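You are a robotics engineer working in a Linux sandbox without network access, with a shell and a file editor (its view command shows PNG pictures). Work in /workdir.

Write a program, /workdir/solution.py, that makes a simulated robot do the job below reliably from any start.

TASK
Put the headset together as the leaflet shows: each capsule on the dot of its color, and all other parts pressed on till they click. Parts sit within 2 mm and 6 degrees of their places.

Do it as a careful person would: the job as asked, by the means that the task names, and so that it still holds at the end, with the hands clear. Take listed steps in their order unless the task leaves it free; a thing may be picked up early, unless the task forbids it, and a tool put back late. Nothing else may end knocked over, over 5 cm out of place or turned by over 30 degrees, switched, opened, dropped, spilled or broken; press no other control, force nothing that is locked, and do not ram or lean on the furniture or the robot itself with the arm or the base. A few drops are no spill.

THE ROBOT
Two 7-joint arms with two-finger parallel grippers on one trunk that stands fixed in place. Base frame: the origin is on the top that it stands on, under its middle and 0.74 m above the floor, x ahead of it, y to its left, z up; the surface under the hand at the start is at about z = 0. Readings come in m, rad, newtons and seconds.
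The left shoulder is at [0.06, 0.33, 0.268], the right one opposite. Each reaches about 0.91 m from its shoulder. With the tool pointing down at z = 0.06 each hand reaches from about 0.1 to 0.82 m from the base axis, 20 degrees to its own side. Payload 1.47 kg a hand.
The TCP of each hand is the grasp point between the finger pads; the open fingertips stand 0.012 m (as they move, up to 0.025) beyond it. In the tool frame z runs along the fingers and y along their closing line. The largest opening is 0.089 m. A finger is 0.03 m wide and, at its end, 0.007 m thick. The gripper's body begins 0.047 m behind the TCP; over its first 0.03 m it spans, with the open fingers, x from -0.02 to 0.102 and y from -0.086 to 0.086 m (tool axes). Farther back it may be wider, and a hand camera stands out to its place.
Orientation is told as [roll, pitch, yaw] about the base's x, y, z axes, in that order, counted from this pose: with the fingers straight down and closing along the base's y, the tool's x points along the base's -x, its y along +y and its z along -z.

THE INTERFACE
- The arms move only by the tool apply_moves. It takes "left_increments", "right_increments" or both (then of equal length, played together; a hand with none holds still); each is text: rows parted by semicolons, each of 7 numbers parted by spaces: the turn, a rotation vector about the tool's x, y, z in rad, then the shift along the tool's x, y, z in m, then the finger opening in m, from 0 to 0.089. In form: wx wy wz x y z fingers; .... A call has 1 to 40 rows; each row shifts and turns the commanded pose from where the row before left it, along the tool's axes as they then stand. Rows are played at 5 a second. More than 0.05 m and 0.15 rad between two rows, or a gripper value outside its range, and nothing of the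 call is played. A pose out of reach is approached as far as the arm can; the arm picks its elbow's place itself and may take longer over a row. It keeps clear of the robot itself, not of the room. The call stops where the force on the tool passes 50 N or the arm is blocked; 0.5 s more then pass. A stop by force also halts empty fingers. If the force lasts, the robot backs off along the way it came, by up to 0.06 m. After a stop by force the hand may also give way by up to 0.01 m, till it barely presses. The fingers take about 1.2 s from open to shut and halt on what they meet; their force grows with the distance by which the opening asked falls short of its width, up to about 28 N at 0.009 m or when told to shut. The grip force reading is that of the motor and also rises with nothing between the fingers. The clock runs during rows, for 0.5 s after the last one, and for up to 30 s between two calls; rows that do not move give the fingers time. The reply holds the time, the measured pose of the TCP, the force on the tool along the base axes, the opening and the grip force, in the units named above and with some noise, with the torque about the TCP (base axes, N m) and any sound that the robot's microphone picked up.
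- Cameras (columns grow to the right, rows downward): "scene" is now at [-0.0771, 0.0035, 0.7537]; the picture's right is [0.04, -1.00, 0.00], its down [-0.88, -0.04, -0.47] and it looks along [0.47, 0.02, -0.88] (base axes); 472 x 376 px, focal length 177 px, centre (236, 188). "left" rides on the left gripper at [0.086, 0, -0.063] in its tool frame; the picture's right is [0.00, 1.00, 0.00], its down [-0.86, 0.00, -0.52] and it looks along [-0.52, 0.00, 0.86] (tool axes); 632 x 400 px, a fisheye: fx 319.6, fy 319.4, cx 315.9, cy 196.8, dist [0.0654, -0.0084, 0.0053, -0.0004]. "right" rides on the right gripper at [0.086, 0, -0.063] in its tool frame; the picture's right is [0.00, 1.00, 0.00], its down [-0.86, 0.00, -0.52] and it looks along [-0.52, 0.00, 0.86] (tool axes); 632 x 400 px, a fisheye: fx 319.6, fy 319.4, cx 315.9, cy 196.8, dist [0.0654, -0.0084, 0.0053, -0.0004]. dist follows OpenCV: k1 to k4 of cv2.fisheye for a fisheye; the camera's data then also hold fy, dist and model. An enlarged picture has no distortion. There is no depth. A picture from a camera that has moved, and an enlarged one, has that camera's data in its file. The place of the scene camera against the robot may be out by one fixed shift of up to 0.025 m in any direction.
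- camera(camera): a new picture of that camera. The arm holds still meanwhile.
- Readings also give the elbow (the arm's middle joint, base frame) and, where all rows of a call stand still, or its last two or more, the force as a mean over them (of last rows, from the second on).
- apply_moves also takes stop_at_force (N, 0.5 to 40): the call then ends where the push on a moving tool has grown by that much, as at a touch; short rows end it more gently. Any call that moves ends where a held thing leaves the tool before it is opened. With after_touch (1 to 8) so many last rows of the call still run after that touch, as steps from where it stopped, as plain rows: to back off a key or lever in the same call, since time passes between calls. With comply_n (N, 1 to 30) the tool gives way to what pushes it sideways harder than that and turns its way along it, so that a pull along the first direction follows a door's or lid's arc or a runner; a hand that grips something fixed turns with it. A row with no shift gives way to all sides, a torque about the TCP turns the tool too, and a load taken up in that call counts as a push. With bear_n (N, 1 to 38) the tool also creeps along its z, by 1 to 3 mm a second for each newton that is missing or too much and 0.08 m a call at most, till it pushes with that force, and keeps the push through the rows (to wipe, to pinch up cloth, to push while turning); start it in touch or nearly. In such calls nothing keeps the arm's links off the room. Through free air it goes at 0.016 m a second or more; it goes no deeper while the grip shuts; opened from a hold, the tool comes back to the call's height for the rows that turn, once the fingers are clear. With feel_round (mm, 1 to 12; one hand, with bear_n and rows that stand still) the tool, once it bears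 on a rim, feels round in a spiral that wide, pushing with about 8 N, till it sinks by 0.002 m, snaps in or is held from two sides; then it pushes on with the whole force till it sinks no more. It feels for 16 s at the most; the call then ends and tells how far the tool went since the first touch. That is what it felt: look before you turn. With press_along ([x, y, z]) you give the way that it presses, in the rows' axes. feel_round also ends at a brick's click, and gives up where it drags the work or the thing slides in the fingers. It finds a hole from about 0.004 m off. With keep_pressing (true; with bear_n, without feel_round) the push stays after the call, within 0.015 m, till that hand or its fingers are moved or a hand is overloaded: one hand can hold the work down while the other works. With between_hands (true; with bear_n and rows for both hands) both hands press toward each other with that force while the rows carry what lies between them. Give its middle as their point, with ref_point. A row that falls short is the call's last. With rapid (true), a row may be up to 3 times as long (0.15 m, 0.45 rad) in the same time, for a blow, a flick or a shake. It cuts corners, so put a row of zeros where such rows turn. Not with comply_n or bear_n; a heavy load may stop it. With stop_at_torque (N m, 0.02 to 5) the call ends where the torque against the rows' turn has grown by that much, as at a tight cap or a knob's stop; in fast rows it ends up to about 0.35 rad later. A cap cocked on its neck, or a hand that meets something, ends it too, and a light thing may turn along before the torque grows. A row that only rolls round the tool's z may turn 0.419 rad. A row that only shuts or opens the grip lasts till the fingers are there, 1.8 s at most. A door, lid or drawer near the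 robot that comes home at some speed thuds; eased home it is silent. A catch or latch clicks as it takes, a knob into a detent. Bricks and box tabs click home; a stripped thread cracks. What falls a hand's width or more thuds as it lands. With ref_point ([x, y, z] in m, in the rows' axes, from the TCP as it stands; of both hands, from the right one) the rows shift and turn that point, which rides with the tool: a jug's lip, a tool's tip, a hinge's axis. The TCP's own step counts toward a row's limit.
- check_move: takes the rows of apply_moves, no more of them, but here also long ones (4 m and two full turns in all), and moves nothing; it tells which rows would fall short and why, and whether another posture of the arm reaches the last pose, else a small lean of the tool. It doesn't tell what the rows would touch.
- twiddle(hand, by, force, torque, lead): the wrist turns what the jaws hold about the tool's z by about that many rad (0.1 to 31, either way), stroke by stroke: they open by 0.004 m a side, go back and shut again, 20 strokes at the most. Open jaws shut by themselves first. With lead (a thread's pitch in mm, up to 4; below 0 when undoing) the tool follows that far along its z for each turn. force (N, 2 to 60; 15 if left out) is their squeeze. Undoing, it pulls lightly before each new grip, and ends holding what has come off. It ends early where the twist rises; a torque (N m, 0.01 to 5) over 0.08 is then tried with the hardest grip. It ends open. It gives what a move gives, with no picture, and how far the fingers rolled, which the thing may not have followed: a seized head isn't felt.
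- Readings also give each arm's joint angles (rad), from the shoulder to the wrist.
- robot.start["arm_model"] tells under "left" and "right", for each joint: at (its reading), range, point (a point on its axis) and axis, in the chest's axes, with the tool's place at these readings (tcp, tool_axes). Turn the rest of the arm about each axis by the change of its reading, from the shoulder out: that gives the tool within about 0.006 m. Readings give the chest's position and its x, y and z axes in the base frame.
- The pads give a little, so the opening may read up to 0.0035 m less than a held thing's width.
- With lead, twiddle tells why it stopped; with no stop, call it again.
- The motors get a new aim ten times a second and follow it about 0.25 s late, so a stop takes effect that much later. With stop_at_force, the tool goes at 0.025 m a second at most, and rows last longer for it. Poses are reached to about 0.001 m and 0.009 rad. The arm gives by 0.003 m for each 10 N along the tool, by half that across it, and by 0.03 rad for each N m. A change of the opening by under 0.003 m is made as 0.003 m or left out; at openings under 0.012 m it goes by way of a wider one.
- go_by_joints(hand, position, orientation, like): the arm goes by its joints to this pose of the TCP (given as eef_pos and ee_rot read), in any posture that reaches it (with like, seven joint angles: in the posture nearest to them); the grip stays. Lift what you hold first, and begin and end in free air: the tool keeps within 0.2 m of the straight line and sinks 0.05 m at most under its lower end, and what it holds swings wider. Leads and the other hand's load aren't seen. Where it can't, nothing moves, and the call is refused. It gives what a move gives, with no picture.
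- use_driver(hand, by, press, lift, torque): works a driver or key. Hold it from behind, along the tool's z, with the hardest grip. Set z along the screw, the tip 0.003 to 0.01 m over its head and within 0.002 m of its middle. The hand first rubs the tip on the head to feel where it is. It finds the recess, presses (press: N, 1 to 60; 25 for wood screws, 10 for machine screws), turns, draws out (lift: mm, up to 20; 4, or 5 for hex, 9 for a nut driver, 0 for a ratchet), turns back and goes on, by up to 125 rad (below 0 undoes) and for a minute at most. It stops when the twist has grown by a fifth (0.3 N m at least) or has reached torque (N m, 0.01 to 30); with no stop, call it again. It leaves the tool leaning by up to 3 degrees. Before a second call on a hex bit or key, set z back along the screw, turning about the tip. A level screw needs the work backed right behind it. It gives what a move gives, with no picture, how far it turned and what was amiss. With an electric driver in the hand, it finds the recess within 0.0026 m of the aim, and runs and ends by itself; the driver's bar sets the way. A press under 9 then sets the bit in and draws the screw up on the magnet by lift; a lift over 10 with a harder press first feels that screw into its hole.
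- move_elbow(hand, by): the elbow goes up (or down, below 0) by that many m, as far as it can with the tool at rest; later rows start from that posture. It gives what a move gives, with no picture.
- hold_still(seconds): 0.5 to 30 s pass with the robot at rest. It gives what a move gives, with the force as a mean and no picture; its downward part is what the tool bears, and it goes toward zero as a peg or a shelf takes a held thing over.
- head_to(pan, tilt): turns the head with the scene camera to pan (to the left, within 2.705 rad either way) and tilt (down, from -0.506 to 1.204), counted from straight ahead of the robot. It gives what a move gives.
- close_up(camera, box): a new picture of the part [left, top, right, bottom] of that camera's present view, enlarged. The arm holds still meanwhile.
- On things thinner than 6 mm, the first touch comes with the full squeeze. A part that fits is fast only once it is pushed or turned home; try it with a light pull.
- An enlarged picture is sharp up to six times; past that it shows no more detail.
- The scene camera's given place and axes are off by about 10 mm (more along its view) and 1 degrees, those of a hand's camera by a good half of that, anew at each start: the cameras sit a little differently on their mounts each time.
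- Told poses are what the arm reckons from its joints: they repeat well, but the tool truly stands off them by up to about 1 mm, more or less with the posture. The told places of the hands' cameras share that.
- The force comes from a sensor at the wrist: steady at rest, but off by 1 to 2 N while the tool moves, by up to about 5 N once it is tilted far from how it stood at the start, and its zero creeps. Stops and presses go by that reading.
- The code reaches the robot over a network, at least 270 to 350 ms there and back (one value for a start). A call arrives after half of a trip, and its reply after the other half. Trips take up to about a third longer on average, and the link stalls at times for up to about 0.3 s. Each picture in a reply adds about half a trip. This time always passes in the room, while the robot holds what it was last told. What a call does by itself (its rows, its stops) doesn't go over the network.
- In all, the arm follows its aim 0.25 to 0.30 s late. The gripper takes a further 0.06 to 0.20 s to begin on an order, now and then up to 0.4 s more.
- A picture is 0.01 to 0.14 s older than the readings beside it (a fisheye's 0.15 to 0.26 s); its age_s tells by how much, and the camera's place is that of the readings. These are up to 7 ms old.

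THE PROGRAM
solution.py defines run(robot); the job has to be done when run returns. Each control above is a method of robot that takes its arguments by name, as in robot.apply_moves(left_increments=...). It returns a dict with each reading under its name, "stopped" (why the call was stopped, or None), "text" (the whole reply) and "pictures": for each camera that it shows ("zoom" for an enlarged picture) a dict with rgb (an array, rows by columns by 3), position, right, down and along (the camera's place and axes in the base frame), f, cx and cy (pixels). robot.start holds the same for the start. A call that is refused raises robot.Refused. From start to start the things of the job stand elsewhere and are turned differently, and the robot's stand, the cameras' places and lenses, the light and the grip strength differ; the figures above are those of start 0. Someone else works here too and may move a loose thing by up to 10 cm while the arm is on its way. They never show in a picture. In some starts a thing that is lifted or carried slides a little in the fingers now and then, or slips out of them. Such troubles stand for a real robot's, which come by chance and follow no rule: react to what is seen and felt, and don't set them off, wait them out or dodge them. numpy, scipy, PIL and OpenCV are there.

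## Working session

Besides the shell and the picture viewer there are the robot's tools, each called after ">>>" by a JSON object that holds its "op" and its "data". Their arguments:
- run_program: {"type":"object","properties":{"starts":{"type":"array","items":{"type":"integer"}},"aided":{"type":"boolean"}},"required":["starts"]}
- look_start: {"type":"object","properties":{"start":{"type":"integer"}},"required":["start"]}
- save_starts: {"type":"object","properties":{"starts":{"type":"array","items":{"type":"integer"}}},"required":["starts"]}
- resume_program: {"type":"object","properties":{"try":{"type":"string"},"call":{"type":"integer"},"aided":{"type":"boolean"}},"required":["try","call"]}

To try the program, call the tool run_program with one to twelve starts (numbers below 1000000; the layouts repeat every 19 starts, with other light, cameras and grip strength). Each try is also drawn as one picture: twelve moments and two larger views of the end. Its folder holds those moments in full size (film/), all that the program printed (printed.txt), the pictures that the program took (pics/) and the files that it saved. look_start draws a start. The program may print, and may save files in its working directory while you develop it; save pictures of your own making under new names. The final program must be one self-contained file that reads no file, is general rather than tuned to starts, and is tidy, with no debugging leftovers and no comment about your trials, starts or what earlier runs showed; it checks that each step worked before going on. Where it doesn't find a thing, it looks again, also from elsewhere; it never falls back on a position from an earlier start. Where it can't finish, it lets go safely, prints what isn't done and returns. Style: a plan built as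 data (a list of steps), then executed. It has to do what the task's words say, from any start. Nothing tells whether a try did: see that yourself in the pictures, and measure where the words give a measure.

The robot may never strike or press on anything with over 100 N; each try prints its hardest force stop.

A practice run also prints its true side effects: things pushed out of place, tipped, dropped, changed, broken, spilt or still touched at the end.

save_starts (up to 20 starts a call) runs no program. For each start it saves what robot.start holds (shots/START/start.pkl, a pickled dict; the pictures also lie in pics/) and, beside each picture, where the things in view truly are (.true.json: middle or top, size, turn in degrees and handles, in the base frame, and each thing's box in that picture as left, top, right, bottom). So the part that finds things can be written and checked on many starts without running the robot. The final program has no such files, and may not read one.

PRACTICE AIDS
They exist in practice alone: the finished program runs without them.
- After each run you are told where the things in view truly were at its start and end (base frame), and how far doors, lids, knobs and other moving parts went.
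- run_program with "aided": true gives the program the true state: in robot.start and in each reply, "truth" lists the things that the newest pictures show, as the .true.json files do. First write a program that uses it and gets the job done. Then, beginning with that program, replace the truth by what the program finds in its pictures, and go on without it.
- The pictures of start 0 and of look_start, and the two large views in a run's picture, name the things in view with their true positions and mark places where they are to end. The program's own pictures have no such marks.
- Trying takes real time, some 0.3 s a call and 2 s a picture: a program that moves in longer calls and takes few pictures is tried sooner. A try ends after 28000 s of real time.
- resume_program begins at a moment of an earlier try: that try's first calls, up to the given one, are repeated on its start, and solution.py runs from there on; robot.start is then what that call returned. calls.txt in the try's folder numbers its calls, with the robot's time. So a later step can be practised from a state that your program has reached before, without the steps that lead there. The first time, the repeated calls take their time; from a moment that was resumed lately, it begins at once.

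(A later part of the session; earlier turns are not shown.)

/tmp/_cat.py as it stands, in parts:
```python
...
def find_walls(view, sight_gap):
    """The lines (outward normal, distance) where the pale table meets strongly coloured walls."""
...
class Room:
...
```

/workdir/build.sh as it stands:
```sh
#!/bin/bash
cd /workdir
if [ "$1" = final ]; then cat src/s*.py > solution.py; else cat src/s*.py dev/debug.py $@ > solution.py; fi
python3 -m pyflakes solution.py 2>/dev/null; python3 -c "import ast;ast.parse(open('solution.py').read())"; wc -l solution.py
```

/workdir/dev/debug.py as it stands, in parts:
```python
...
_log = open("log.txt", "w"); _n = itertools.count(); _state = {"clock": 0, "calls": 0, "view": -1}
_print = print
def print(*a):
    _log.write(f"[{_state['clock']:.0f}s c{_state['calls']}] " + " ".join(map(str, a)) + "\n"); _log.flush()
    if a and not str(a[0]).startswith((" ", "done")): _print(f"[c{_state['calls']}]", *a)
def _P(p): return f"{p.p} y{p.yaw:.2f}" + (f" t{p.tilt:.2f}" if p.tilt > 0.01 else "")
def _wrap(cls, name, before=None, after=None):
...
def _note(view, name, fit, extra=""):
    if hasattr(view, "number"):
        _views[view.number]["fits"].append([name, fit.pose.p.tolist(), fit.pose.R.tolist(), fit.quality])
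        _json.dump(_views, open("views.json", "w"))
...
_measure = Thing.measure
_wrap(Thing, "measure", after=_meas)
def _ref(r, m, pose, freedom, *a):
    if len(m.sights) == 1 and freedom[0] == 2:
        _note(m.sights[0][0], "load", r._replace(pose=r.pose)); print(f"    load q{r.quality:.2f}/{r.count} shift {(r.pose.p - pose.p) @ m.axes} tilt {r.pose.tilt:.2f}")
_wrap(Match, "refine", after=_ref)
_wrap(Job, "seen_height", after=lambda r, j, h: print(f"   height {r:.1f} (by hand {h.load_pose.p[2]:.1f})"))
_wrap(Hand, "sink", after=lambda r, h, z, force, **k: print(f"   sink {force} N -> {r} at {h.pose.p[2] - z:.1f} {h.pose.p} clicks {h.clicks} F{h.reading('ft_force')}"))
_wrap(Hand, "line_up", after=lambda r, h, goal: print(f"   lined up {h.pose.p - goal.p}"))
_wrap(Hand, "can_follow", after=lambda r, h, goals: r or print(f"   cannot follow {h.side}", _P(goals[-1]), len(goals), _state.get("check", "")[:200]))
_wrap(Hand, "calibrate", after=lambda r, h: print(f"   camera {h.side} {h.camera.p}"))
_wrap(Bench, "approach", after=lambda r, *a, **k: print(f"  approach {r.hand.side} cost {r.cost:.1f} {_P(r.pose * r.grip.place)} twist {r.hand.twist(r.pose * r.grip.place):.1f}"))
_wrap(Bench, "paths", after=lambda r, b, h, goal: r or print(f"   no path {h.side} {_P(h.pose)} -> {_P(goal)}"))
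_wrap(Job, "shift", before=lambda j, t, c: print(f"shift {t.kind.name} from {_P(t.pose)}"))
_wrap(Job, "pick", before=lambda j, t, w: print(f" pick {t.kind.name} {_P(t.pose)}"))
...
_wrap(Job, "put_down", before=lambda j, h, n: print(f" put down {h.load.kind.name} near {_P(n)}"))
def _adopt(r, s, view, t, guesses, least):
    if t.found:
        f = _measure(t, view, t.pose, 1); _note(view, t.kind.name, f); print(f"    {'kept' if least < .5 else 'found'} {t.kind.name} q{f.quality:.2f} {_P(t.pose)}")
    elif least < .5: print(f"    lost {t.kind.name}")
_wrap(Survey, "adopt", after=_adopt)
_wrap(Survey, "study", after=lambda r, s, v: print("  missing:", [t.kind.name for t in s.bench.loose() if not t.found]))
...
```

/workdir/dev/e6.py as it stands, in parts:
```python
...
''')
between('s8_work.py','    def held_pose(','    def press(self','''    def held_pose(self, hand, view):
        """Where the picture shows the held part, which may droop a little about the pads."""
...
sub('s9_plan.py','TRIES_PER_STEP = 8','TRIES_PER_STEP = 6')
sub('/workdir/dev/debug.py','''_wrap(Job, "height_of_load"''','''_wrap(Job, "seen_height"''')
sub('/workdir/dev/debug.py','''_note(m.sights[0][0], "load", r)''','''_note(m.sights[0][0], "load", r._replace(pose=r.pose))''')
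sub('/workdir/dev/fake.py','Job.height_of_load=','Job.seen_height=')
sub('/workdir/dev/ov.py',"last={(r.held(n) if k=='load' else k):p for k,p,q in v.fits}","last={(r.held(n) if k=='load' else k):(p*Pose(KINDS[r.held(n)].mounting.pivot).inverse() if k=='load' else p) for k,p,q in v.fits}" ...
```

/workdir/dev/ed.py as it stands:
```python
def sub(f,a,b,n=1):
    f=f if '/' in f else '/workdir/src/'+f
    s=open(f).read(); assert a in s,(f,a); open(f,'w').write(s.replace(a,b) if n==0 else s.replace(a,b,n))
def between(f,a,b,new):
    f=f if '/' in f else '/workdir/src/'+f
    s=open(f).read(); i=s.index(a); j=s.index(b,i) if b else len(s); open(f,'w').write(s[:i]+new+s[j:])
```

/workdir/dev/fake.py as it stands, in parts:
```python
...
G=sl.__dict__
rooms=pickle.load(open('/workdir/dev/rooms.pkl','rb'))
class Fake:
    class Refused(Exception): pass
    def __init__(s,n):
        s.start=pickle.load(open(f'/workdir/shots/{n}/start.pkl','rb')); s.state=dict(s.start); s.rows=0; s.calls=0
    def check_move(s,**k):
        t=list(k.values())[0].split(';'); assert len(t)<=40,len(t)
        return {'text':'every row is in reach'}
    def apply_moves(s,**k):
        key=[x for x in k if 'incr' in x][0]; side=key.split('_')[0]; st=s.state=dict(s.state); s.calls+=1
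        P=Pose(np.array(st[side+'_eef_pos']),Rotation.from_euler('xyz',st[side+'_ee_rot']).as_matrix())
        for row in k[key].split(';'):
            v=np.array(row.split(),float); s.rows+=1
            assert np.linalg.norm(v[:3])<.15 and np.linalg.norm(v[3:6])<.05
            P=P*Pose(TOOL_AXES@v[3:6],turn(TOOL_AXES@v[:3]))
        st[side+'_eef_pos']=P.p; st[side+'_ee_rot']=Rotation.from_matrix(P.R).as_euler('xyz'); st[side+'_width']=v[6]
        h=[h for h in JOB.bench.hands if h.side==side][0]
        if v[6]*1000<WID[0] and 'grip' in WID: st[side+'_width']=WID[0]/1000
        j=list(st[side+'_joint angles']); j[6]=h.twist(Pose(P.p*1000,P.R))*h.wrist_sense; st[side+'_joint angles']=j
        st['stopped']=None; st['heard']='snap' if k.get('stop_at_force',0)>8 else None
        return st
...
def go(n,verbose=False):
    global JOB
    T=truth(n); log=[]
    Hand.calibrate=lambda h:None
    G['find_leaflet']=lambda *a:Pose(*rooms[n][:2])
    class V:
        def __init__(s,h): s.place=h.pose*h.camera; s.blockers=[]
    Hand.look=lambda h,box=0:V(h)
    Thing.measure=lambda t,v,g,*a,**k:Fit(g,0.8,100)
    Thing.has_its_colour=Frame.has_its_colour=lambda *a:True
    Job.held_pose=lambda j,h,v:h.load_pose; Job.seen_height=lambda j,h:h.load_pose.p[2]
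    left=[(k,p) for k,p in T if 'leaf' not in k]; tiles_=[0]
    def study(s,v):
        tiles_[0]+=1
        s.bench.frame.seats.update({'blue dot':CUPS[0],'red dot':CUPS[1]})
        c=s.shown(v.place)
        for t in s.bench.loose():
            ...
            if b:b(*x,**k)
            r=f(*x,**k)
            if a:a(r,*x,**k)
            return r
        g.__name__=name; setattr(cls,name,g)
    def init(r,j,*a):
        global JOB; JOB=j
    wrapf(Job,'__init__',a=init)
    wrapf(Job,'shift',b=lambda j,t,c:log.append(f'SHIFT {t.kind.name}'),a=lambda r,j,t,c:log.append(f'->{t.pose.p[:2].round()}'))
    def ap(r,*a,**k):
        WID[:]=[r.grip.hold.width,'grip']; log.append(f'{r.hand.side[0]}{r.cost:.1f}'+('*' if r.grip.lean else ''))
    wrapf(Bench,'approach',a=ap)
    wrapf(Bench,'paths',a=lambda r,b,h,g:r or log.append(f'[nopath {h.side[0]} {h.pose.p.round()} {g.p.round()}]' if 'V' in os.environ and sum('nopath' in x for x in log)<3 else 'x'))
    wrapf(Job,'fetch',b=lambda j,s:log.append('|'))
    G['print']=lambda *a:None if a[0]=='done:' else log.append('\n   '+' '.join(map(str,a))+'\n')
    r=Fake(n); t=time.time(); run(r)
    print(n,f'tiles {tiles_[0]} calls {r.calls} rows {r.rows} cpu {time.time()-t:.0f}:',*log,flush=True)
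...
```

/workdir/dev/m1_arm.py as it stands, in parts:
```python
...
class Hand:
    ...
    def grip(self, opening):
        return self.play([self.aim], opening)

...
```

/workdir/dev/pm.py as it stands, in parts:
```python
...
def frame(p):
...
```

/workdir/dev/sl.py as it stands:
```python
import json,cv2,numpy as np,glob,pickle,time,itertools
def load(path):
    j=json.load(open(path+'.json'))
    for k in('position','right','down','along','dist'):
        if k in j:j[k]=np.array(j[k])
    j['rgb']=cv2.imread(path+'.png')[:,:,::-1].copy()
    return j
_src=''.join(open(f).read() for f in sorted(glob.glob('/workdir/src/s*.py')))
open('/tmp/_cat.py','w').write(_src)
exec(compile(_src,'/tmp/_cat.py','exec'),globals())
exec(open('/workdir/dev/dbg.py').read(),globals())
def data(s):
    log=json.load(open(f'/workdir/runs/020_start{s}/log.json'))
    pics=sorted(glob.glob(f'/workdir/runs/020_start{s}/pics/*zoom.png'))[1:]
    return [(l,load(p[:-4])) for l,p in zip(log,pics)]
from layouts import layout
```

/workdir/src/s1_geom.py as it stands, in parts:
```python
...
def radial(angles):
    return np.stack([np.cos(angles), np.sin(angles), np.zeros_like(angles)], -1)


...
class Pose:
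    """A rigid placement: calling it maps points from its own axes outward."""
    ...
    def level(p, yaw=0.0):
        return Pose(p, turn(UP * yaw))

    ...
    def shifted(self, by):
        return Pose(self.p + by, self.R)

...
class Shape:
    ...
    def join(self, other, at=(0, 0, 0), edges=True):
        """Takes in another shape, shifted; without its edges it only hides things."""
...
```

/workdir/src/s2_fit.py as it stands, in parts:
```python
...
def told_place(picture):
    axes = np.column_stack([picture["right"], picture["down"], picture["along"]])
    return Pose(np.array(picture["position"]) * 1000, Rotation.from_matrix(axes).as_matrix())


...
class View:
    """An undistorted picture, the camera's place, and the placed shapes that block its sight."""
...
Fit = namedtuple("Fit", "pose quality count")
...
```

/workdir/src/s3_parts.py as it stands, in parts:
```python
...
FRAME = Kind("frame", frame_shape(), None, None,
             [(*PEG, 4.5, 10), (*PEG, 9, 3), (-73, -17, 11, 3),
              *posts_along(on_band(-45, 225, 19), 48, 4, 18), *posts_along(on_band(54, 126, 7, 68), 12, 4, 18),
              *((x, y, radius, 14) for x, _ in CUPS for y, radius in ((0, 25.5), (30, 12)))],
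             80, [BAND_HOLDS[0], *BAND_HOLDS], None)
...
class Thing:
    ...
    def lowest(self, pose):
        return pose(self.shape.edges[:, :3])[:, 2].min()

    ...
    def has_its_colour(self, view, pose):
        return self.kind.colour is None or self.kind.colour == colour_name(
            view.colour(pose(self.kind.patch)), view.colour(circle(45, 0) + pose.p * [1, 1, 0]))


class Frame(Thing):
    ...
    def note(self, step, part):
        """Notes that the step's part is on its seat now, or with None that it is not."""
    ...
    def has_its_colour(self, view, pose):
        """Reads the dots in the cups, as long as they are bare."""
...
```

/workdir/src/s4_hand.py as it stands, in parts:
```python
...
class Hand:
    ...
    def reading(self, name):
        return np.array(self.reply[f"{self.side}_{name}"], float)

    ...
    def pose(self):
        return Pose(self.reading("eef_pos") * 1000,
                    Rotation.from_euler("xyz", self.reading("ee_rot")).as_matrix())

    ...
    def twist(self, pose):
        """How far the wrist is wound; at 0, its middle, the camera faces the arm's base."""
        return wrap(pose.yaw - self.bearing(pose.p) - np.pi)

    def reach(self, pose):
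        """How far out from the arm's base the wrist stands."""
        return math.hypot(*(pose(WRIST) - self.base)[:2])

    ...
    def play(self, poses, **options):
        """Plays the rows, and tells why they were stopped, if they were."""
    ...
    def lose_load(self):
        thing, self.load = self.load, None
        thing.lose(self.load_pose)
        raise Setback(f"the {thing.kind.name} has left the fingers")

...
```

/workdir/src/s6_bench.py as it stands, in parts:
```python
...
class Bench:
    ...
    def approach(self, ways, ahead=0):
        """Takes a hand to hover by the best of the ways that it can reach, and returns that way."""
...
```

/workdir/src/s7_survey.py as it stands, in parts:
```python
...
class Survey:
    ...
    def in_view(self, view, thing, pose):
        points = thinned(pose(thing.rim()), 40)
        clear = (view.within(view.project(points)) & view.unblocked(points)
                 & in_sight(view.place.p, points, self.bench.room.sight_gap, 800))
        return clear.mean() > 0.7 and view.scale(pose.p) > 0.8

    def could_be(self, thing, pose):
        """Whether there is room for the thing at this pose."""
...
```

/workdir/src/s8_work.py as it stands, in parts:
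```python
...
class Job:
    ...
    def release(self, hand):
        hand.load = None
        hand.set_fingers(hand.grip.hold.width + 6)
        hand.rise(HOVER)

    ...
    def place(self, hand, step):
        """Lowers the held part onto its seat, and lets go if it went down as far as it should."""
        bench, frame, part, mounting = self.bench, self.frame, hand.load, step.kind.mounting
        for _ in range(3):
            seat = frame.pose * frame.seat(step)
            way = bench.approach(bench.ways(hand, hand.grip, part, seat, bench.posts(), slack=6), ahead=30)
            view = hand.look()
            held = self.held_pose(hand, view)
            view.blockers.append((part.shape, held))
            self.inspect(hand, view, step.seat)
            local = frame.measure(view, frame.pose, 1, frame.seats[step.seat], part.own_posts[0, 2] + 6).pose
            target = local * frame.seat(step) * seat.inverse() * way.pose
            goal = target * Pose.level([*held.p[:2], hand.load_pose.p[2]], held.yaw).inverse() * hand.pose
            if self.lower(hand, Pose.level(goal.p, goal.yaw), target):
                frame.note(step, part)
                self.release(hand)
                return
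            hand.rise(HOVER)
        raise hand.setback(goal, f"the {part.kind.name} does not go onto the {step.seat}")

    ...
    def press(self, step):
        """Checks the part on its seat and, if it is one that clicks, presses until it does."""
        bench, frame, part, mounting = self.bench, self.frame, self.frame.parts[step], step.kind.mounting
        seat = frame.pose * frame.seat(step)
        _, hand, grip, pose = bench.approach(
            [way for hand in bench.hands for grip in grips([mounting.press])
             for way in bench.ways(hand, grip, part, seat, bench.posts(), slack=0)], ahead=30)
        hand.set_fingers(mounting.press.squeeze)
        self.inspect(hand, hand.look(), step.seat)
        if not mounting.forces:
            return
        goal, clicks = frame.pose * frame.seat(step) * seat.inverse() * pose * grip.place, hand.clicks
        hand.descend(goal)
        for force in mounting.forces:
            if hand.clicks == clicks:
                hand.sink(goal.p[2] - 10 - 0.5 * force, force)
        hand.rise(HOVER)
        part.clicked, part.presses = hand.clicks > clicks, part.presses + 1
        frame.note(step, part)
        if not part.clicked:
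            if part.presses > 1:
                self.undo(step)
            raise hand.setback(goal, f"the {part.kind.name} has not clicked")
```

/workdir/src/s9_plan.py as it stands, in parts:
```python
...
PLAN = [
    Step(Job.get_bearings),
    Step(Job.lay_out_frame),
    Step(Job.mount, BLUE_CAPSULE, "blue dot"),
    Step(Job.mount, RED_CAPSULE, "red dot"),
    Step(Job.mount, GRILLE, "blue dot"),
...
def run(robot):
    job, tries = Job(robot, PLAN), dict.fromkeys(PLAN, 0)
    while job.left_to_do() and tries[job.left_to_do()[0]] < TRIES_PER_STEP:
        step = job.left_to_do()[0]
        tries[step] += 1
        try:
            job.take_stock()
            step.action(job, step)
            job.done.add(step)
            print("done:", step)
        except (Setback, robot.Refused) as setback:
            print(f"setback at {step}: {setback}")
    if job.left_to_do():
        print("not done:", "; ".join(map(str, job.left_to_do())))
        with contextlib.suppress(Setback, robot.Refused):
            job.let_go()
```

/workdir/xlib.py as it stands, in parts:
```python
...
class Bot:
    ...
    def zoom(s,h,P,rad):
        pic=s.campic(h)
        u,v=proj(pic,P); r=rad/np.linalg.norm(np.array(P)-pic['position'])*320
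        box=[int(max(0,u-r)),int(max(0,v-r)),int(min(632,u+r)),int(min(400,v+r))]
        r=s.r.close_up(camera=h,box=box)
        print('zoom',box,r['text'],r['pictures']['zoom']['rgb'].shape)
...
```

```bash
cd /workdir/dev; cat > /tmp/e4.py <<'E'
from ed import *
W='s8_work.py'
sub(W,'''        bench, frame, part, mounting = self.bench, self.frame, hand.load, step.kind.mounting
        for _ in range(3):''','''        bench, frame, part, clicks = self.bench, self.frame, hand.load, hand.clicks
        for _ in range(3):''')
sub(W,'''                frame.note(step, part)
                self.release(hand)
''','''                part.clicked = hand.clicks > clicks
                frame.note(step, part)
                self.release(hand)
''')
sub(W,'''        if not mounting.forces:
            return
''','''        if part.clicked or not mounting.forces:
            return
''')
D='/workdir/dev/debug.py'
sub(D,'''_wrap(Thing, "measure", after=_meas)
''','''_wrap(Thing, "measure", after=_meas)
def _free(r, t, view, guess, reach):
    if reach != 2:
        _note(view, t.kind.name, r); print(f"    free fit {t.kind.name} r{reach} q{r.quality:.2f}/{r.count} {_P(r.pose)} low {t.lowest(r.pose):.1f} moved {np.linalg.norm(r.pose(t.middle.p) - guess(t.middle.p)):.1f}")
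_wrap(Thing, "measure_freely", after=_free)
''')
between(D,'''def _adopt(''','''_wrap(Survey, "adopt"''','''def _adopt(r, s, view, t, fits, least):
    if t.found:
        f, = [f for f in fits if f.pose is t.pose]; _note(view, t.kind.name, f); print(f"    {'kept' if least < .5 else 'found'} {t.kind.name} q{f.quality:.2f}/{f.count} {_P(t.pose)}")
    elif least < .5: print(f"    lost {t.kind.name}")
    if t.fallen:
        for f in sorted(fits, key=lambda fit: (0.3 - fit.quality) * fit.count)[:4]: print(f"      guess q{f.quality:.2f}/{f.count} {_P(f.pose)} low {t.lowest(f.pose):.0f}", s.could_be(t, f.pose), s.in_view(view, t, f.pose), t.has_its_colour(view, f.pose))
''')
sub(D,'''before=lambda j, t, c: print(f"shift''','''before=lambda j, t, c=0: print(f" shift''')
sub(D,'''{_P(r.pose * r.grip.place)} twist {r.hand.twist(r.pose * r.grip.place):.1f}''','''{_P(r.goal)} twist {r.hand.twist(r.goal):.1f} reach {r.hand.reach(r.goal):.0f}''')
sub(D,'''_wrap(Hand, "line_up"''','''_wrap(Hand, "gets_to", after=lambda r, h, goal, *a, **k: r or print(f"   NOT THERE {h.side} {_P(h.pose)} for {_P(goal)} F{h.reading('ft_force')} j{h.reading('joint angles')}", [l for l in h.reply["text"].split("\\n") if "reach" in l or "stopped" in l]))
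_wrap(Hand, "line_up"''')
F='/workdir/dev/fake.py'
sub(F,'''b=lambda j,t,c:log.append(f'SHIFT {t.kind.name}'),a=lambda r,j,t,c:''','''b=lambda j,t,c=0:log.append(f'SHIFT {t.kind.name}'),a=lambda r,j,t,c=0:''')
sub(F,'''Thing.measure=lambda t,v,g,*a,**k:Fit(g,0.8,100)''','''Thing.measure=lambda t,v,g,*a,**k:Fit(g,0.8,100); G['find_walls']=lambda *a:WALLS[n]''')
sub(F,'''class Fake:''','''WALLS={}
for n in range(19):
    p=pickle.load(open(f'/workdir/shots/{n}/start.pkl','rb'))['pictures']['scene']
    if str(n) in sys.argv: R_=Room.__new__(Room); R_.leaflet=Pose(*rooms[n][:2]); WALLS[n]=find_walls(View(p,told_place(p)),R_.leaflet_gap)
class Fake:''')
E
PYTHONPATH=. python3 /tmp/e4.py; cat > x24.py <<'E'
# chaos: drops each part once, mostly over the frame
_place = Job.place; _dropped = set()
def place(job, hand, step):
    if step in _dropped: return _place(job, hand, step)
    _dropped.add(step); rng = np.random.default_rng(int(abs(hand.first_pose.p[0]) * 1000) + PLAN.index(step)); part = hand.load
    posts = job.frame.posts()
    for _ in range(20):
        x, y = posts[rng.integers(len(posts)) if rng.random() < .5 else rng.integers(len(FRAME.posts) - 4, len(posts)), :2] + rng.normal(0, 18, 2)
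        ways = [w for w in job.bench.ways(hand, hand.grip, part, Pose.level([x, y, step.kind.mounting.home], part.pose.yaw), np.zeros((0, 4))) if w.cost < 3]
        if ways: break
    else: return _place(job, hand, step)
    job.bench.approach(ways)
    hand.load = None; hand.asked = min(89, hand.grip.hold.width + 12); d = radial(rng.uniform(0, 7)) * 7; at = hand.pose
    hand.play([at.shifted(d * k) for k in (1, 2, 3, 2, 1, 0, 0, 0)])
    hand.load = part; print(" CHAOS drop", part.kind.name, _P(hand.load_pose)); hand.lose_load()
Job.place = place
def print(*a):
    _log.write(f"[{_state['clock']:.0f}s c{_state['calls']}] " + " ".join(map(str, a)) + "\n"); _log.flush()
    if a and str(a[0]).startswith(("not done", "end")): _print(str(a)[:150])
E
(OMP_NUM_THREADS=1 python3 fake.py 0 1 2 3 4 5 6 7 8 9 > /tmp/f0.txt 2>&1 & OMP_NUM_THREADS=1 python3 fake.py 10 11 12 13 14 15 16 17 18 > /tmp/f1.txt 2>&1; wait); cat /tmp/f0.txt /tmp/f1.txt | cut -c1-420
```

```text
0 tiles 6 calls 268 rows 1278 cpu 21: | r0.1 r0.0 r0.0 | l0.6 l0.0 l0.0 | l0.0 l0.0 l0.0 | r0.5 r0.1 r0.1 | l0.0 l0.3 l0.0 | SHIFT cushion r1.6* r1.6* ->[ 240. -162.] r0.0 r0.3 r0.0 | l0.0 l1.6 l1.3 | r0.0 r0.2 r0.0
1 tiles 6 calls 286 rows 1471 cpu 39: SHIFT frame l0.1 l0.0 ->[327. 184.] | r0.3 r0.1 r0.1 | l0.0 l0.2 l0.1 | r0.1 r0.1 r0.1 | l0.0 l0.1 l0.1 | r0.3 r0.5 r0.2 | l0.0 l0.3 l0.0 | l1.1 l2.5 r1.2 | SHIFT foam x l4.0* l1.6* ->[158. 109.] l0.0 x l0.2 x l0.0 x
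2 tiles 4 calls 247 rows 1172 cpu 14: | r6.9 r0.2 r0.2 | l0.0 l0.0 l0.0 | l0.0 l0.0 l0.0 | l0.0 l0.0 l0.0 | l0.8 l0.4 l0.1 | r0.0 r0.3 r0.0 | r7.3 r3.7 l1.7 | r0.2 r3.2 r3.0
3 tiles 4 calls 242 rows 1203 cpu 14: | r0.0 r0.1 r0.1 | SHIFT red capsule l0.9* l0.8* ->[299. 232.] l0.1 l0.1 l0.0 | l0.1 l0.0 l0.0 | l0.1 l0.0 l0.0 | l0.6 l0.4 l0.1 | r0.0 r0.3 r0.0 | l0.5 l1.7 l1.4 | r0.4 r0.6 r0.4
4 tiles 4 calls 266 rows 1293 cpu 18: | l0.2 l0.1 l0.1 | l0.1 l0.1 l0.1 | SHIFT grille l1.6* l1.6* ->[212. 166.] l0.4 l0.0 l0.0 | r0.8 r0.1 r0.1 | l0.0 l0.3 l0.0 | SHIFT cushion r1.9* r1.7* ->[ 271. -191.] r0.0 r0.4 r0.1 | SHIFT boom l0.8* l0.8* ->[274. 370.] l1.0 l1.5 l1.3 | l3.8 l0.3 l0.2
5 tiles 3 calls 216 rows 1026 cpu 12: | l0.1 l0.0 l0.0 | l0.0 l0.0 l0.0 | l0.0 l0.0 l0.0 | r0.3 r0.0 r0.0 | r0.3 r0.3 r0.0 | r0.0 r0.3 r0.0 | r2.2 r1.7 r1.5 | l7.2 l0.2 l0.0
6 tiles 6 calls 257 rows 1251 cpu 19: | l0.1 l0.0 l0.0 | l0.0 l0.0 l0.0 | l0.0 l0.0 l0.0 | l0.0 l0.0 l0.0 | l0.0 l0.3 l0.0 | r0.0 r0.3 r0.0 | SHIFT boom l0.5 l0.1 ->[248. 173.] l0.4 l1.4 l1.2 | l0.0 l0.4 l0.2
7 tiles 3 calls 223 rows 1093 cpu 11: | l0.0 l0.0 l0.0 | l0.0 l0.0 l0.0 | l0.0 l0.0 l0.0 | r0.1 r0.1 r0.1 | l0.5 l0.3 l0.0 | r0.0 r0.3 r0.0 | r7.1 r2.7 l1.3 | r0.2 r0.4 r0.2
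8 tiles 4 calls 283 rows 1348 cpu 20: | SHIFT blue capsule r1.1* r0.8* ->[ 236. -166.] r0.1 r0.0 r0.0 | l0.2 l0.2 l0.1 | r2.0 r0.0 r0.0 | r0.0 r0.0 r0.0 | SHIFT cushion l2.9* x l1.8* ->[228. 173.] l0.3 l0.4 l0.1 | r0.0 r0.3 r0.0 | l1.0 l1.9 l1.7 | r0.0 r2.3 r2.1
9 tiles 9 calls 278 rows 1299 cpu 17: | r0.0 r0.1 r0.1 | l5.3 l0.1 l0.1 | l0.0 l0.1 l0.0 | l1.0 l0.1 l0.1 | l3.3 l0.4 l0.1 | SHIFT cushion r1.9* r1.6* ->[ 292. -279.] r0.1 r0.3 r0.0 | l0.5 l1.7 l1.4 | l0.5 l0.6 l0.4
10 tiles 6 calls 282 rows 1408 cpu 29: | SHIFT blue capsule r2.6* r1.6* ->[ 271. -210.] r0.1 r0.1 r0.0 | r0.1 r0.2 r0.2 | r0.5 r0.0 r0.0 | r0.1 r0.2 r0.2 | r0.1 r0.3 r0.0 | l0.0 l0.5 l0.2 | SHIFT boom r3.8* r1.7* ->[145.  99.] r0.3 r1.6 r1.3 | SHIFT foam r1.9* r1.6* ->[ 265. -229.] r0.3 r0.2 r0.0
11 tiles 4 calls 237 rows 1091 cpu 19: | r0.1 r0.1 r0.0 | r0.1 r0.4 r0.3 | r0.1 r0.1 r0.1 | r0.2 r0.4 r0.3 | r0.1 r0.4 r0.1 | l0.8 l0.6 l0.2 | SHIFT boom l1.0* l0.9* ->[306. 347.] l0.2 l1.5 l1.3 | l0.5 l0.3 l0.1
12 tiles 3 calls 237 rows 1122 cpu 23: | l0.1 l0.1 l0.1 | SHIFT red capsule l0.8* l0.8* ->[307. 334.] l0.1 l0.0 l0.0 | SHIFT grille l0.8* l0.8* ->[245. 184.] l0.1 l0.0 l0.0 | l0.3 l0.0 l0.0 | l0.0 l0.3 l0.0 | l0.3 l0.3 l0.0 | l1.1 l2.5 l1.3 | l0.4 l0.3 l0.1
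13 tiles 4 calls 238 rows 1172 cpu 15: | r0.0 r0.1 r0.1 | r0.1 r0.1 r0.0 | r0.1 r0.1 r0.1 | r0.0 r0.0 r0.0 | r0.0 r0.3 r0.0 | l0.0 l0.3 l0.0 | SHIFT boom l1.9* l0.8* ->[144.  97.] l0.5 l1.6 l1.3 | r0.4 r0.3 r0.1
14 tiles 6 calls 235 rows 1142 cpu 13: | r0.5 r0.6 r0.6 | r0.0 r0.1 r0.1 | r4.6 r0.6 r0.6 | r0.1 r0.1 r0.1 | l0.0 l0.3 l0.0 | l0.2 l0.3 l0.0 | l0.0 l2.1 l1.6 | l4.0 l0.2 l0.0
15 tiles 3 calls 235 rows 1114 cpu 14: | r0.1 r0.1 r0.1 | r0.2 r0.1 r0.1 | l0.0 l0.0 l0.0 | r0.0 r0.1 r0.1 | r0.1 r0.3 r0.0 | l0.0 l0.3 l0.0 | SHIFT boom l0.8* l0.8* ->[306. 333.] l0.3 l1.5 l1.3 | l0.1 l0.3 l0.1
16 tiles 3 calls 233 rows 1103 cpu 19: | SHIFT blue capsule r0.8* r0.8* ->[ 305. -235.] r0.0 r0.1 r0.0 | r0.0 r0.0 r0.0 | r1.1 r0.1 r0.1 | r0.1 r0.0 r0.0 | l0.0 l0.3 l0.0 | l0.1 l0.3 l0.0 | l0.1 l1.6 l1.4 | r0.0 r0.2 r0.0
17 tiles 3 calls 228 rows 1047 cpu 11: | l5.1 l0.1 l0.1 | l0.2 l0.1 l0.1 | l0.1 l0.1 l0.1 | l0.1 l0.1 l0.1 | l0.1 l0.3 l0.0 | l0.3 l0.3 l0.0 | SHIFT boom l0.9* l0.9* ->[256. 220.] l0.6 l2.4 l1.9 | l5.2 l0.2 l0.0
18 tiles 3 calls 255 rows 1208 cpu 19: SHIFT frame r0.4 r0.1 ->[ 225. -117.] | r0.6 r0.1 r0.1 | r0.1 r0.1 r0.1 | r0.1 r0.1 r0.1 | r0.0 r0.0 r0.0 | r0.0 r0.3 r0.0 | l0.4 l0.4 l0.1 | SHIFT boom l3.1 l1.0 ->[181. 137.] l0.7 l1.5 l1.3 | r0.0 r0.2 r0.0
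```

```bash
cd /workdir; ./build.sh dev/x24.py
```

```text
1801 solution.py
```

>>> {"op": "run_program", "data": {"starts": [38,40,52,53,54,55]}}

```text
start 38: the program ran to its end; ended at 3868 s after 1835 calls; force stops 0; side effects: none; picture: runs/035_start38/film.png
truly, at the start (base frame, m): headset frame middle [0.395, 0.019, 0.009], turned -89.0 degrees; blue speaker capsule middle [0.187, -0.134, 0.009], turned 113.0 degrees; red speaker capsule middle [0.255, 0.237, 0.009], turned 66.0 degrees; speaker grille middle [0.327, -0.118, 0.008], turned 78.0 degrees; ear cushion middle [0.335, 0.202, 0.008], turned -130.0 degrees; speaker grille middle [0.48, -0.251, 0.008], turned -62.0 degrees; ear cushion middle [0.16, -0.242, 0.008], turned -151.0 degrees; microphone boom middle [0.5, 0.349, 0.012], turned -83.0 degrees; foam windscreen middle [0.373, -0.193, 0.012], turned 4.0 degrees; headset leaflet middle [0.622, 0.022, 0.133], turned -90.0 degrees
truly, at the end (base frame, m): headset frame middle [0.313, -0.177, 0.009], turned -119.0 degrees; blue speaker capsule middle [0.277, -0.109, 0.014], turned -124.0 degrees; red speaker capsule middle [0.228, -0.197, 0.014], turned 137.0 degrees; speaker grille middle [0.228, -0.197, 0.018], turned 17.0 degrees; ear cushion middle [0.228, -0.197, 0.027], turned 68.0 degrees; speaker grille middle [0.277, -0.11, 0.018], turned -104.0 degrees; ear cushion middle [0.277, -0.11, 0.027], turned -17.0 degrees; microphone boom middle [0.225, -0.072, 0.015], turned -120.0 degrees; foam windscreen middle [0.233, -0.198, 0.04], turned -114.0 degrees; headset leaflet middle [0.622, 0.022, 0.133], turned -90.0 degrees
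('not done:', 'foam onto the pin; withdraw')
('end: 3868 s, 267 pictures, real 5394 s, cpu 1130',)

start 40: the program ran to its end; ended at 1485 s after 637 calls; force stops 0; side effects: none; picture: runs/035_start40/film.png
truly, at the start (base frame, m): headset frame middle [0.343, 0.134, 0.009], turned -94.0 degrees; blue speaker capsule middle [0.227, 0.261, 0.009], turned -129.0 degrees; red speaker capsule middle [0.391, 0.369, 0.009], turned 60.0 degrees; speaker grille middle [0.364, 0.273, 0.008], turned -49.0 degrees; ear cushion middle [0.107, 0.09, 0.008], turned 147.0 degrees; speaker grille middle [0.377, -0.107, 0.008], turned 132.0 degrees; ear cushion middle [0.298, -0.294, 0.008], turned 145.0 degrees; microphone boom middle [0.24, 0.339, 0.012], turned -96.0 degrees; foam windscreen middle [0.159, 0.002, 0.012], turned -153.0 degrees; headset leaflet middle [0.59, 0.072, 0.133], turned -86.0 degrees
truly, at the end (base frame, m): headset frame middle [0.282, 0.141, 0.009], turned 26.0 degrees; blue speaker capsule middle [0.273, 0.066, 0.014], turned 35.0 degrees; red speaker capsule middle [0.391, 0.369, 0.009], turned 60.0 degrees; speaker grille middle [0.364, 0.273, 0.008], turned -49.0 degrees; ear cushion middle [0.107, 0.09, 0.008], turned 147.0 degrees; speaker grille middle [0.377, -0.107, 0.008], turned 132.0 degrees; ear cushion middle [0.298, -0.294, 0.008], turned 145.0 degrees; microphone boom middle [0.24, 0.339, 0.012], turned -96.0 degrees; foam windscreen middle [0.159, 0.002, 0.012], turned -153.0 degrees
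('not done:', 'blue capsule onto the blue dot; red capsule onto the red dot; grille onto the blue dot; grille onto the red dot; cushion onto the blue 
('end: 1485 s, 98 pictures, real 2203 s, cpu 610',)

start 52: the program ran to its end; ended at 2230 s after 1082 calls; force stops 0; side effects: none; picture: runs/035_start52/film.png
truly, at the start (base frame, m): headset frame middle [0.408, 0.072, 0.009], turned 179.0 degrees; blue speaker capsule middle [0.313, -0.083, 0.009], turned -16.0 degrees; red speaker capsule middle [0.213, -0.003, 0.009], turned -144.0 degrees; speaker grille middle [0.217, 0.217, 0.008], turned 93.0 degrees; ear cushion middle [0.32, 0.331, 0.008], turned 100.0 degrees; speaker grille middle [0.339, -0.194, 0.008], turned 98.0 degrees; ear cushion middle [0.413, -0.108, 0.008], turned 138.0 degrees; microphone boom middle [0.359, 0.509, 0.012], turned -35.0 degrees; foam windscreen middle [0.242, -0.252, 0.012], turned -176.0 degrees; headset leaflet middle [0.637, 0.053, 0.133], turned -97.0 degrees
truly, at the end (base frame, m): headset frame middle [0.298, 0.083, 0.009], turned 86.0 degrees; blue speaker capsule middle [0.36, 0.038, 0.014], turned -89.0 degrees; red speaker capsule middle [0.366, 0.137, 0.014], turned 178.0 degrees; speaker grille middle [0.359, 0.037, 0.018], turned 89.0 degrees; ear cushion middle [0.32, 0.331, 0.008], turned 100.0 degrees; speaker grille middle [0.275, 0.089, 0.024], turned 174.0 degrees; ear cushion middle [0.413, -0.108, 0.008], turned 138.0 degrees; microphone boom middle [0.359, 0.509, 0.012], turned -35.0 degrees; foam windscreen middle [0.242, -0.252, 0.012], turned -176.0 degrees
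('not done:', 'grille onto the red dot; cushion onto the blue dot; cushion onto the red dot; boom onto the peg; foam onto the pin; withdraw')
('end: 2230 s, 136 pictures, real 3172 s, cpu 661',)

start 53: the program ran to its end; ended at 3615 s after 1685 calls; force stops 0; side effects: none; picture: runs/035_start53/film.png
truly, at the start (base frame, m): headset frame middle [0.388, 0.042, 0.009], turned -98.0 degrees; blue speaker capsule middle [0.334, -0.273, 0.009], turned -104.0 degrees; red speaker capsule middle [0.242, -0.013, 0.009], turned -23.0 degrees; speaker grille middle [0.409, 0.187, 0.008], turned 60.0 degrees; ear cushion middle [0.339, 0.357, 0.008], turned -54.0 degrees; speaker grille middle [0.426, -0.198, 0.008], turned 102.0 degrees; ear cushion middle [0.484, -0.117, 0.008], turned 22.0 degrees; microphone boom middle [0.21, 0.334, 0.012], turned -4.0 degrees; foam windscreen middle [0.193, -0.022, 0.012], turned -81.0 degrees; headset leaflet middle [0.65, 0.124, 0.133], turned -87.0 degrees
truly, at the end (base frame, m): headset frame middle [0.344, -0.027, 0.009], turned 168.0 degrees; blue speaker capsule middle [0.397, 0.027, 0.014], turned 156.0 degrees; red speaker capsule middle [0.3, 0.047, 0.014], turned -25.0 degrees; speaker grille middle [0.398, 0.027, 0.018], turned 27.0 degrees; ear cushion middle [0.339, 0.357, 0.008], turned -54.0 degrees; speaker grille middle [0.341, -0.033, 0.008], turned 33.0 degrees; ear cushion middle [0.484, -0.117, 0.008], turned 22.0 degrees; microphone boom middle [0.21, 0.334, 0.012], turned -4.0 degrees; foam windscreen middle [0.193, -0.022, 0.012], turned -81.0 degrees; headset leaflet middle [0.65, 0.124, 0.133], turned -87.0 degrees
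('not done:', 'grille onto the red dot; cushion onto the blue dot; cushion onto the red dot; boom onto the peg; foam onto the pin; withdraw')
('end: 3615 s, 190 pictures, real 5364 s, cpu 901',)

start 54: the program ran to its end; ended at 1300 s after 499 calls; force stops 0; side effects: none; picture: runs/035_start54/film.png
truly, at the start (base frame, m): headset frame middle [0.353, -0.07, 0.009], turned 179.0 degrees; blue speaker capsule middle [0.226, -0.275, 0.009], turned 144.0 degrees; red speaker capsule middle [0.187, 0.072, 0.009], turned -20.0 degrees; speaker grille middle [0.498, 0.077, 0.008], turned 82.0 degrees; ear cushion middle [0.463, 0.209, 0.008], turned 26.0 degrees; speaker grille middle [0.36, -0.274, 0.008], turned 42.0 degrees; ear cushion middle [0.156, -0.056, 0.008], turned -48.0 degrees; microphone boom middle [0.314, 0.282, 0.012], turned -57.0 degrees; foam windscreen middle [0.447, -0.258, 0.012], turned 6.0 degrees; headset leaflet middle [0.652, 0.031, 0.133], turned -91.0 degrees
truly, at the end (base frame, m): headset frame middle [0.32, -0.064, 0.009], turned 149.0 degrees; blue speaker capsule middle [0.291, -0.106, 0.014], turned 161.0 degrees; red speaker capsule middle [0.187, 0.072, 0.009], turned -20.0 degrees; speaker grille middle [0.498, 0.077, 0.008], turned 82.0 degrees; ear cushion middle [0.463, 0.209, 0.008], turned 26.0 degrees; speaker grille middle [0.36, -0.274, 0.008], turned 42.0 degrees; ear cushion middle [0.156, -0.056, 0.008], turned -48.0 degrees; microphone boom middle [0.314, 0.282, 0.012], turned -57.0 degrees; foam windscreen middle [0.447, -0.258, 0.012], turned 6.0 degrees; headset leaflet middle [0.652, 0.031, 0.133], turned -91.0 degrees
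('not done:', 'blue capsule onto the blue dot; red capsule onto the red dot; grille onto the blue dot; grille onto the red dot; cushion onto the blue 
('end: 1300 s, 80 pictures, real 1967 s, cpu 589',)

start 55: the program ran to its end; ended at 101 s after 92 calls; force stops 0; side effects: none; picture: runs/035_start55/film.png
truly, at the start (base frame, m): headset frame middle [0.343, 0.004, 0.009], turned 165.0 degrees; blue speaker capsule middle [0.195, -0.2, 0.009], turned 112.0 degrees; red speaker capsule middle [0.187, -0.051, 0.009], turned 58.0 degrees; speaker grille middle [0.429, 0.187, 0.008], turned 10.0 degrees; ear cushion middle [0.245, 0.181, 0.008], turned 45.0 degrees; speaker grille middle [0.169, 0.065, 0.008], turned 161.0 degrees; ear cushion middle [0.345, -0.181, 0.008], turned 39.0 degrees; microphone boom middle [0.118, 0.22, 0.012], turned -6.0 degrees; foam windscreen middle [0.125, -0.156, 0.012], turned 53.0 degrees; headset leaflet middle [0.605, -0.104, 0.133], turned -93.0 degrees
truly, at the end (base frame, m): headset frame middle [0.343, 0.004, 0.009], turned 165.0 degrees; blue speaker capsule middle [0.195, -0.2, 0.009], turned 112.0 degrees; red speaker capsule middle [0.187, -0.051, 0.009], turned 58.0 degrees; speaker grille middle [0.429, 0.187, 0.008], turned 10.0 degrees; ear cushion middle [0.245, 0.181, 0.008], turned 45.0 degrees; speaker grille middle [0.169, 0.065, 0.008], turned 161.0 degrees; ear cushion middle [0.345, -0.181, 0.008], turned 39.0 degrees; microphone boom middle [0.118, 0.22, 0.012], turned -6.0 degrees; foam windscreen middle [0.125, -0.156, 0.012], turned 53.0 degrees; headset leaflet middle [0.605, -0.104, 0.133], turned -93.0 degrees
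('not done:', 'get bearings; lay out frame; blue capsule onto the blue dot; red capsule onto the red dot; grille onto the blue dot; grille onto the re
('end: 101 s, 30 pictures, real 147 s, cpu 12',)
```

```bash
cd /workdir; grep -v picture runs/035_start55/log.txt | cut -c1-150 | head -8; head -8 runs/035_start55/log.txt | cut -c1-150; python3 - <<'E'
from PIL import Image; import glob,numpy as np
f=sorted(glob.glob('/workdir/runs/035_start55/pics/*zoom.png'))[:4]
Image.fromarray(np.hstack([np.array(Image.open(x).convert('RGB').resize((400,400))) for x in f])).save('/tmp/a.png')
E
```

```text
[9s c9] setback at get bearings: the left camera does not show its fingers
[19s c18] setback at get bearings: the left camera does not show its fingers
[28s c27] setback at get bearings: the left camera does not show its fingers
[38s c36] setback at get bearings: the left camera does not show its fingers
[48s c45] setback at get bearings: the left camera does not show its fingers
[57s c54] setback at get bearings: the left camera does not show its fingers
[67s c63] setback at get bearings: the left camera does not show its fingers
[77s c72] setback at get bearings: the left camera does not show its fingers
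[2s c3]    picture 0 left [444.6 128.1 252.1] y0.00 open 40.1
[6s c6]    picture 1 left [444.6 128.1 252.1] y0.00 open 52.1
[9s c9]    picture 2 left [444.6 128.1 252.1] y0.00 open 25.2
[9s c9] setback at get bearings: the left camera does not show its fingers
[12s c12]    picture 3 left [444.6 128.1 252.1] y0.00 open 40.1
[15s c15]    picture 4 left [444.6 128.1 252.1] y0.00 open 52.1
[19s c18]    picture 5 left [444.6 128.1 252.1] y0.00 open 25.2
[19s c18] setback at get bearings: the left camera does not show its fingers
```

View /tmp/a.png

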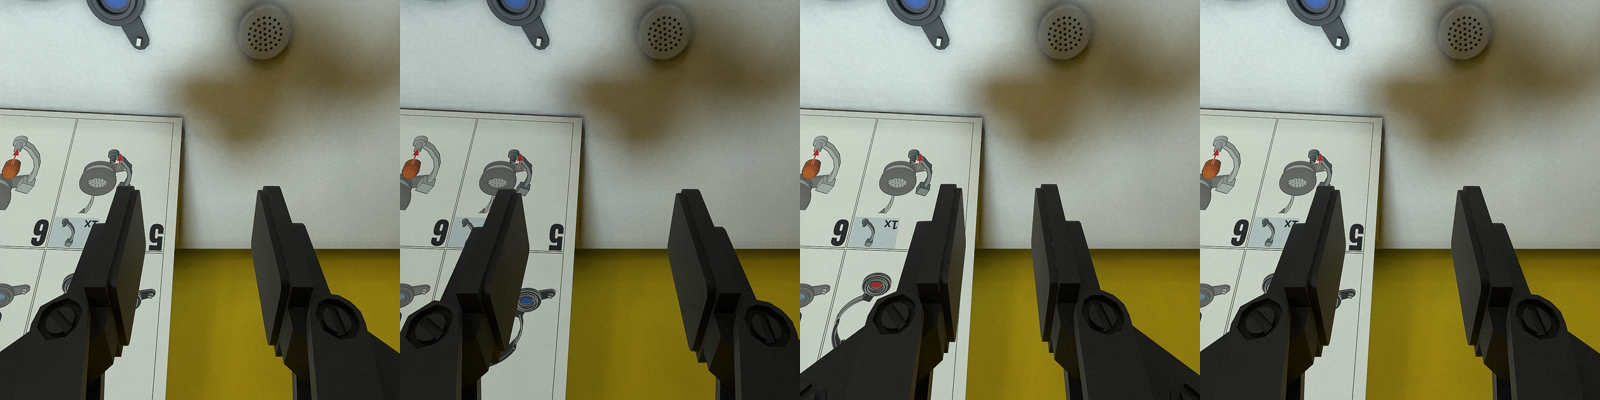

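```bash
cd /workdir/runs; for s in 38 40 52 53 54; do echo == $s; grep -E "setback|CHAOS" 035_start$s/log.txt | sed -E 's/setback at [a-z ]+: //; s/\[[0-9]+s (c[0-9]+)\]/\1/; s/ +/ /g; s/the //g; s/ has left fingers//' | cut -c1-58 | tr '\n' '|' | cut -c1-2600; echo; done
```

```text
== 38
c42 CHAOS drop blue capsule [462. 15.8 49.7] y-0.00|c42 blue capsule|c96 CHAOS drop red capsule [352.1 -20.5 50.4] y-0.53|c96 red capsule|c158 red capsule is not where it was|c217 fingers had no room by red capsule|c298 CHAOS drop grille [115.2 121.1 54. ] y0.52|c298 grille|c320 grille is not where it was|c402 not found: grille|c446 grille is not where it was|c489 grille is not where it was|c574 not found: grille|c650 not found: grille|c738 no hand gets there|c798 CHAOS drop grille [293.8 110.5 54.6] y0.03|c798 grille|c902 not found: grille|c981 grille is not where it was|c1086 not found: grille|c1262 CHAOS drop cushion [304.7 118.5 64. ] y0.26|c1262 cushion|c1282 cushion|c1299 left hand has met something|c1394 cushion is not where it was|c1450 CHAOS drop cushion [221. 175. 64.] y-0.52|c1450 cushion|c1483 cushion is not where it was|c1562 CHAOS drop boom [183.3 141.7 47.5] y-0.91|c1562 boom|c1683 CHAOS drop foam [310.8 31.2 57.8] y0.27|c1683 foam|c1704 grip on frame is not right|c1733 fingers had no room by foam|c1739 foam is not where it was|c1761 fingers had no room by foam|c1766 foam is not where it was|c1789 fingers had no room by foam|c1795 foam is not where it was|c1827 fingers had no room by foam|c1833 foam is not where it was|

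== 40
c53 blue capsule needs another grip|c95 CHAOS drop blue capsule [275.6 183.7 49.9] y-0.26|c95 blue capsule|c197 not found: blue capsule|c289 fingers had no room by blue capsule|c294 blue capsule is not where it was|c387 not found: blue capsule|c443 blue capsule is not where it was|c461 blue capsule is not where it was|c522 blue capsule is not where it was|c635 not found: blue capsule|

== 52
c58 CHAOS drop blue capsule [373. -9.9 51.2] y0.00|c58 blue capsule|c159 not found: blue capsule|c281 CHAOS drop red capsule [298.5 113.1 50.2] y-0.00|c281 red capsule|c318 fingers had no room by red capsule|c325 left hand has met something|c379 CHAOS drop grille [203.5 152. 54.3] y0.79|c379 grille|c593 CHAOS drop grille [343.2 7.8 53.7] y-2.22|c593 grille|c633 right hand did not get through|c764 grille does not go onto red dot|c785 grille is not where it was|c978 not found: grille|c1059 left hand did not get through|c1068 no hand gets there|c1068 no hand gets there|c1077 no hand gets there|c1080 no hand gets there|

== 53
c41 CHAOS drop blue capsule [499.8 14.1 50.3] y1.05|c41 blue capsule|c51 blue capsule is not where it was|c65 blue capsule is not where it was|c147 not found: blue capsule|c219 not found: blue capsule|c301 not found: blue capsule|c404 not found: frame, blue capsule|c499 not found: blue capsule|c567 not found: blue capsule|c677 CHAOS drop red capsule [371.7 84.4 50. ] y0.26|c677 red capsule|c699 fingers had no room by red capsule|c744 CHAOS drop grille [359.2 53.6 53.9] y-0.27|c744 grille|c774 grille is not where it was|c884 CHAOS drop grille [386.1 30.4 53.5] y1.05|c884 grille|c894 grille is not where it was|c1025 grille does not go onto red dot|c1168 grille does not go onto red dot|c1193 left hand did not get through|c1266 right hand did not get through|c1396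 grille does not go onto red dot|c1535 grille does not go onto red dot|c1668 grille does not go onto red dot|c1683 grille is not where it was|

== 54
c71 CHAOS drop blue capsule [406.2 -61.3 50.4] y0.27|c71 blue capsule|c104 fingers had no room by blue capsule|c109 blue capsule is not where it was|c140 blue capsule is not where it was|c226 not found: blue capsule|c312 blue capsule is not where it was|c408 not found: blue capsule, boom|c451 blue capsule is not where it was|c492 blue capsule needs another grip|c497 blue capsule needs another grip|
```

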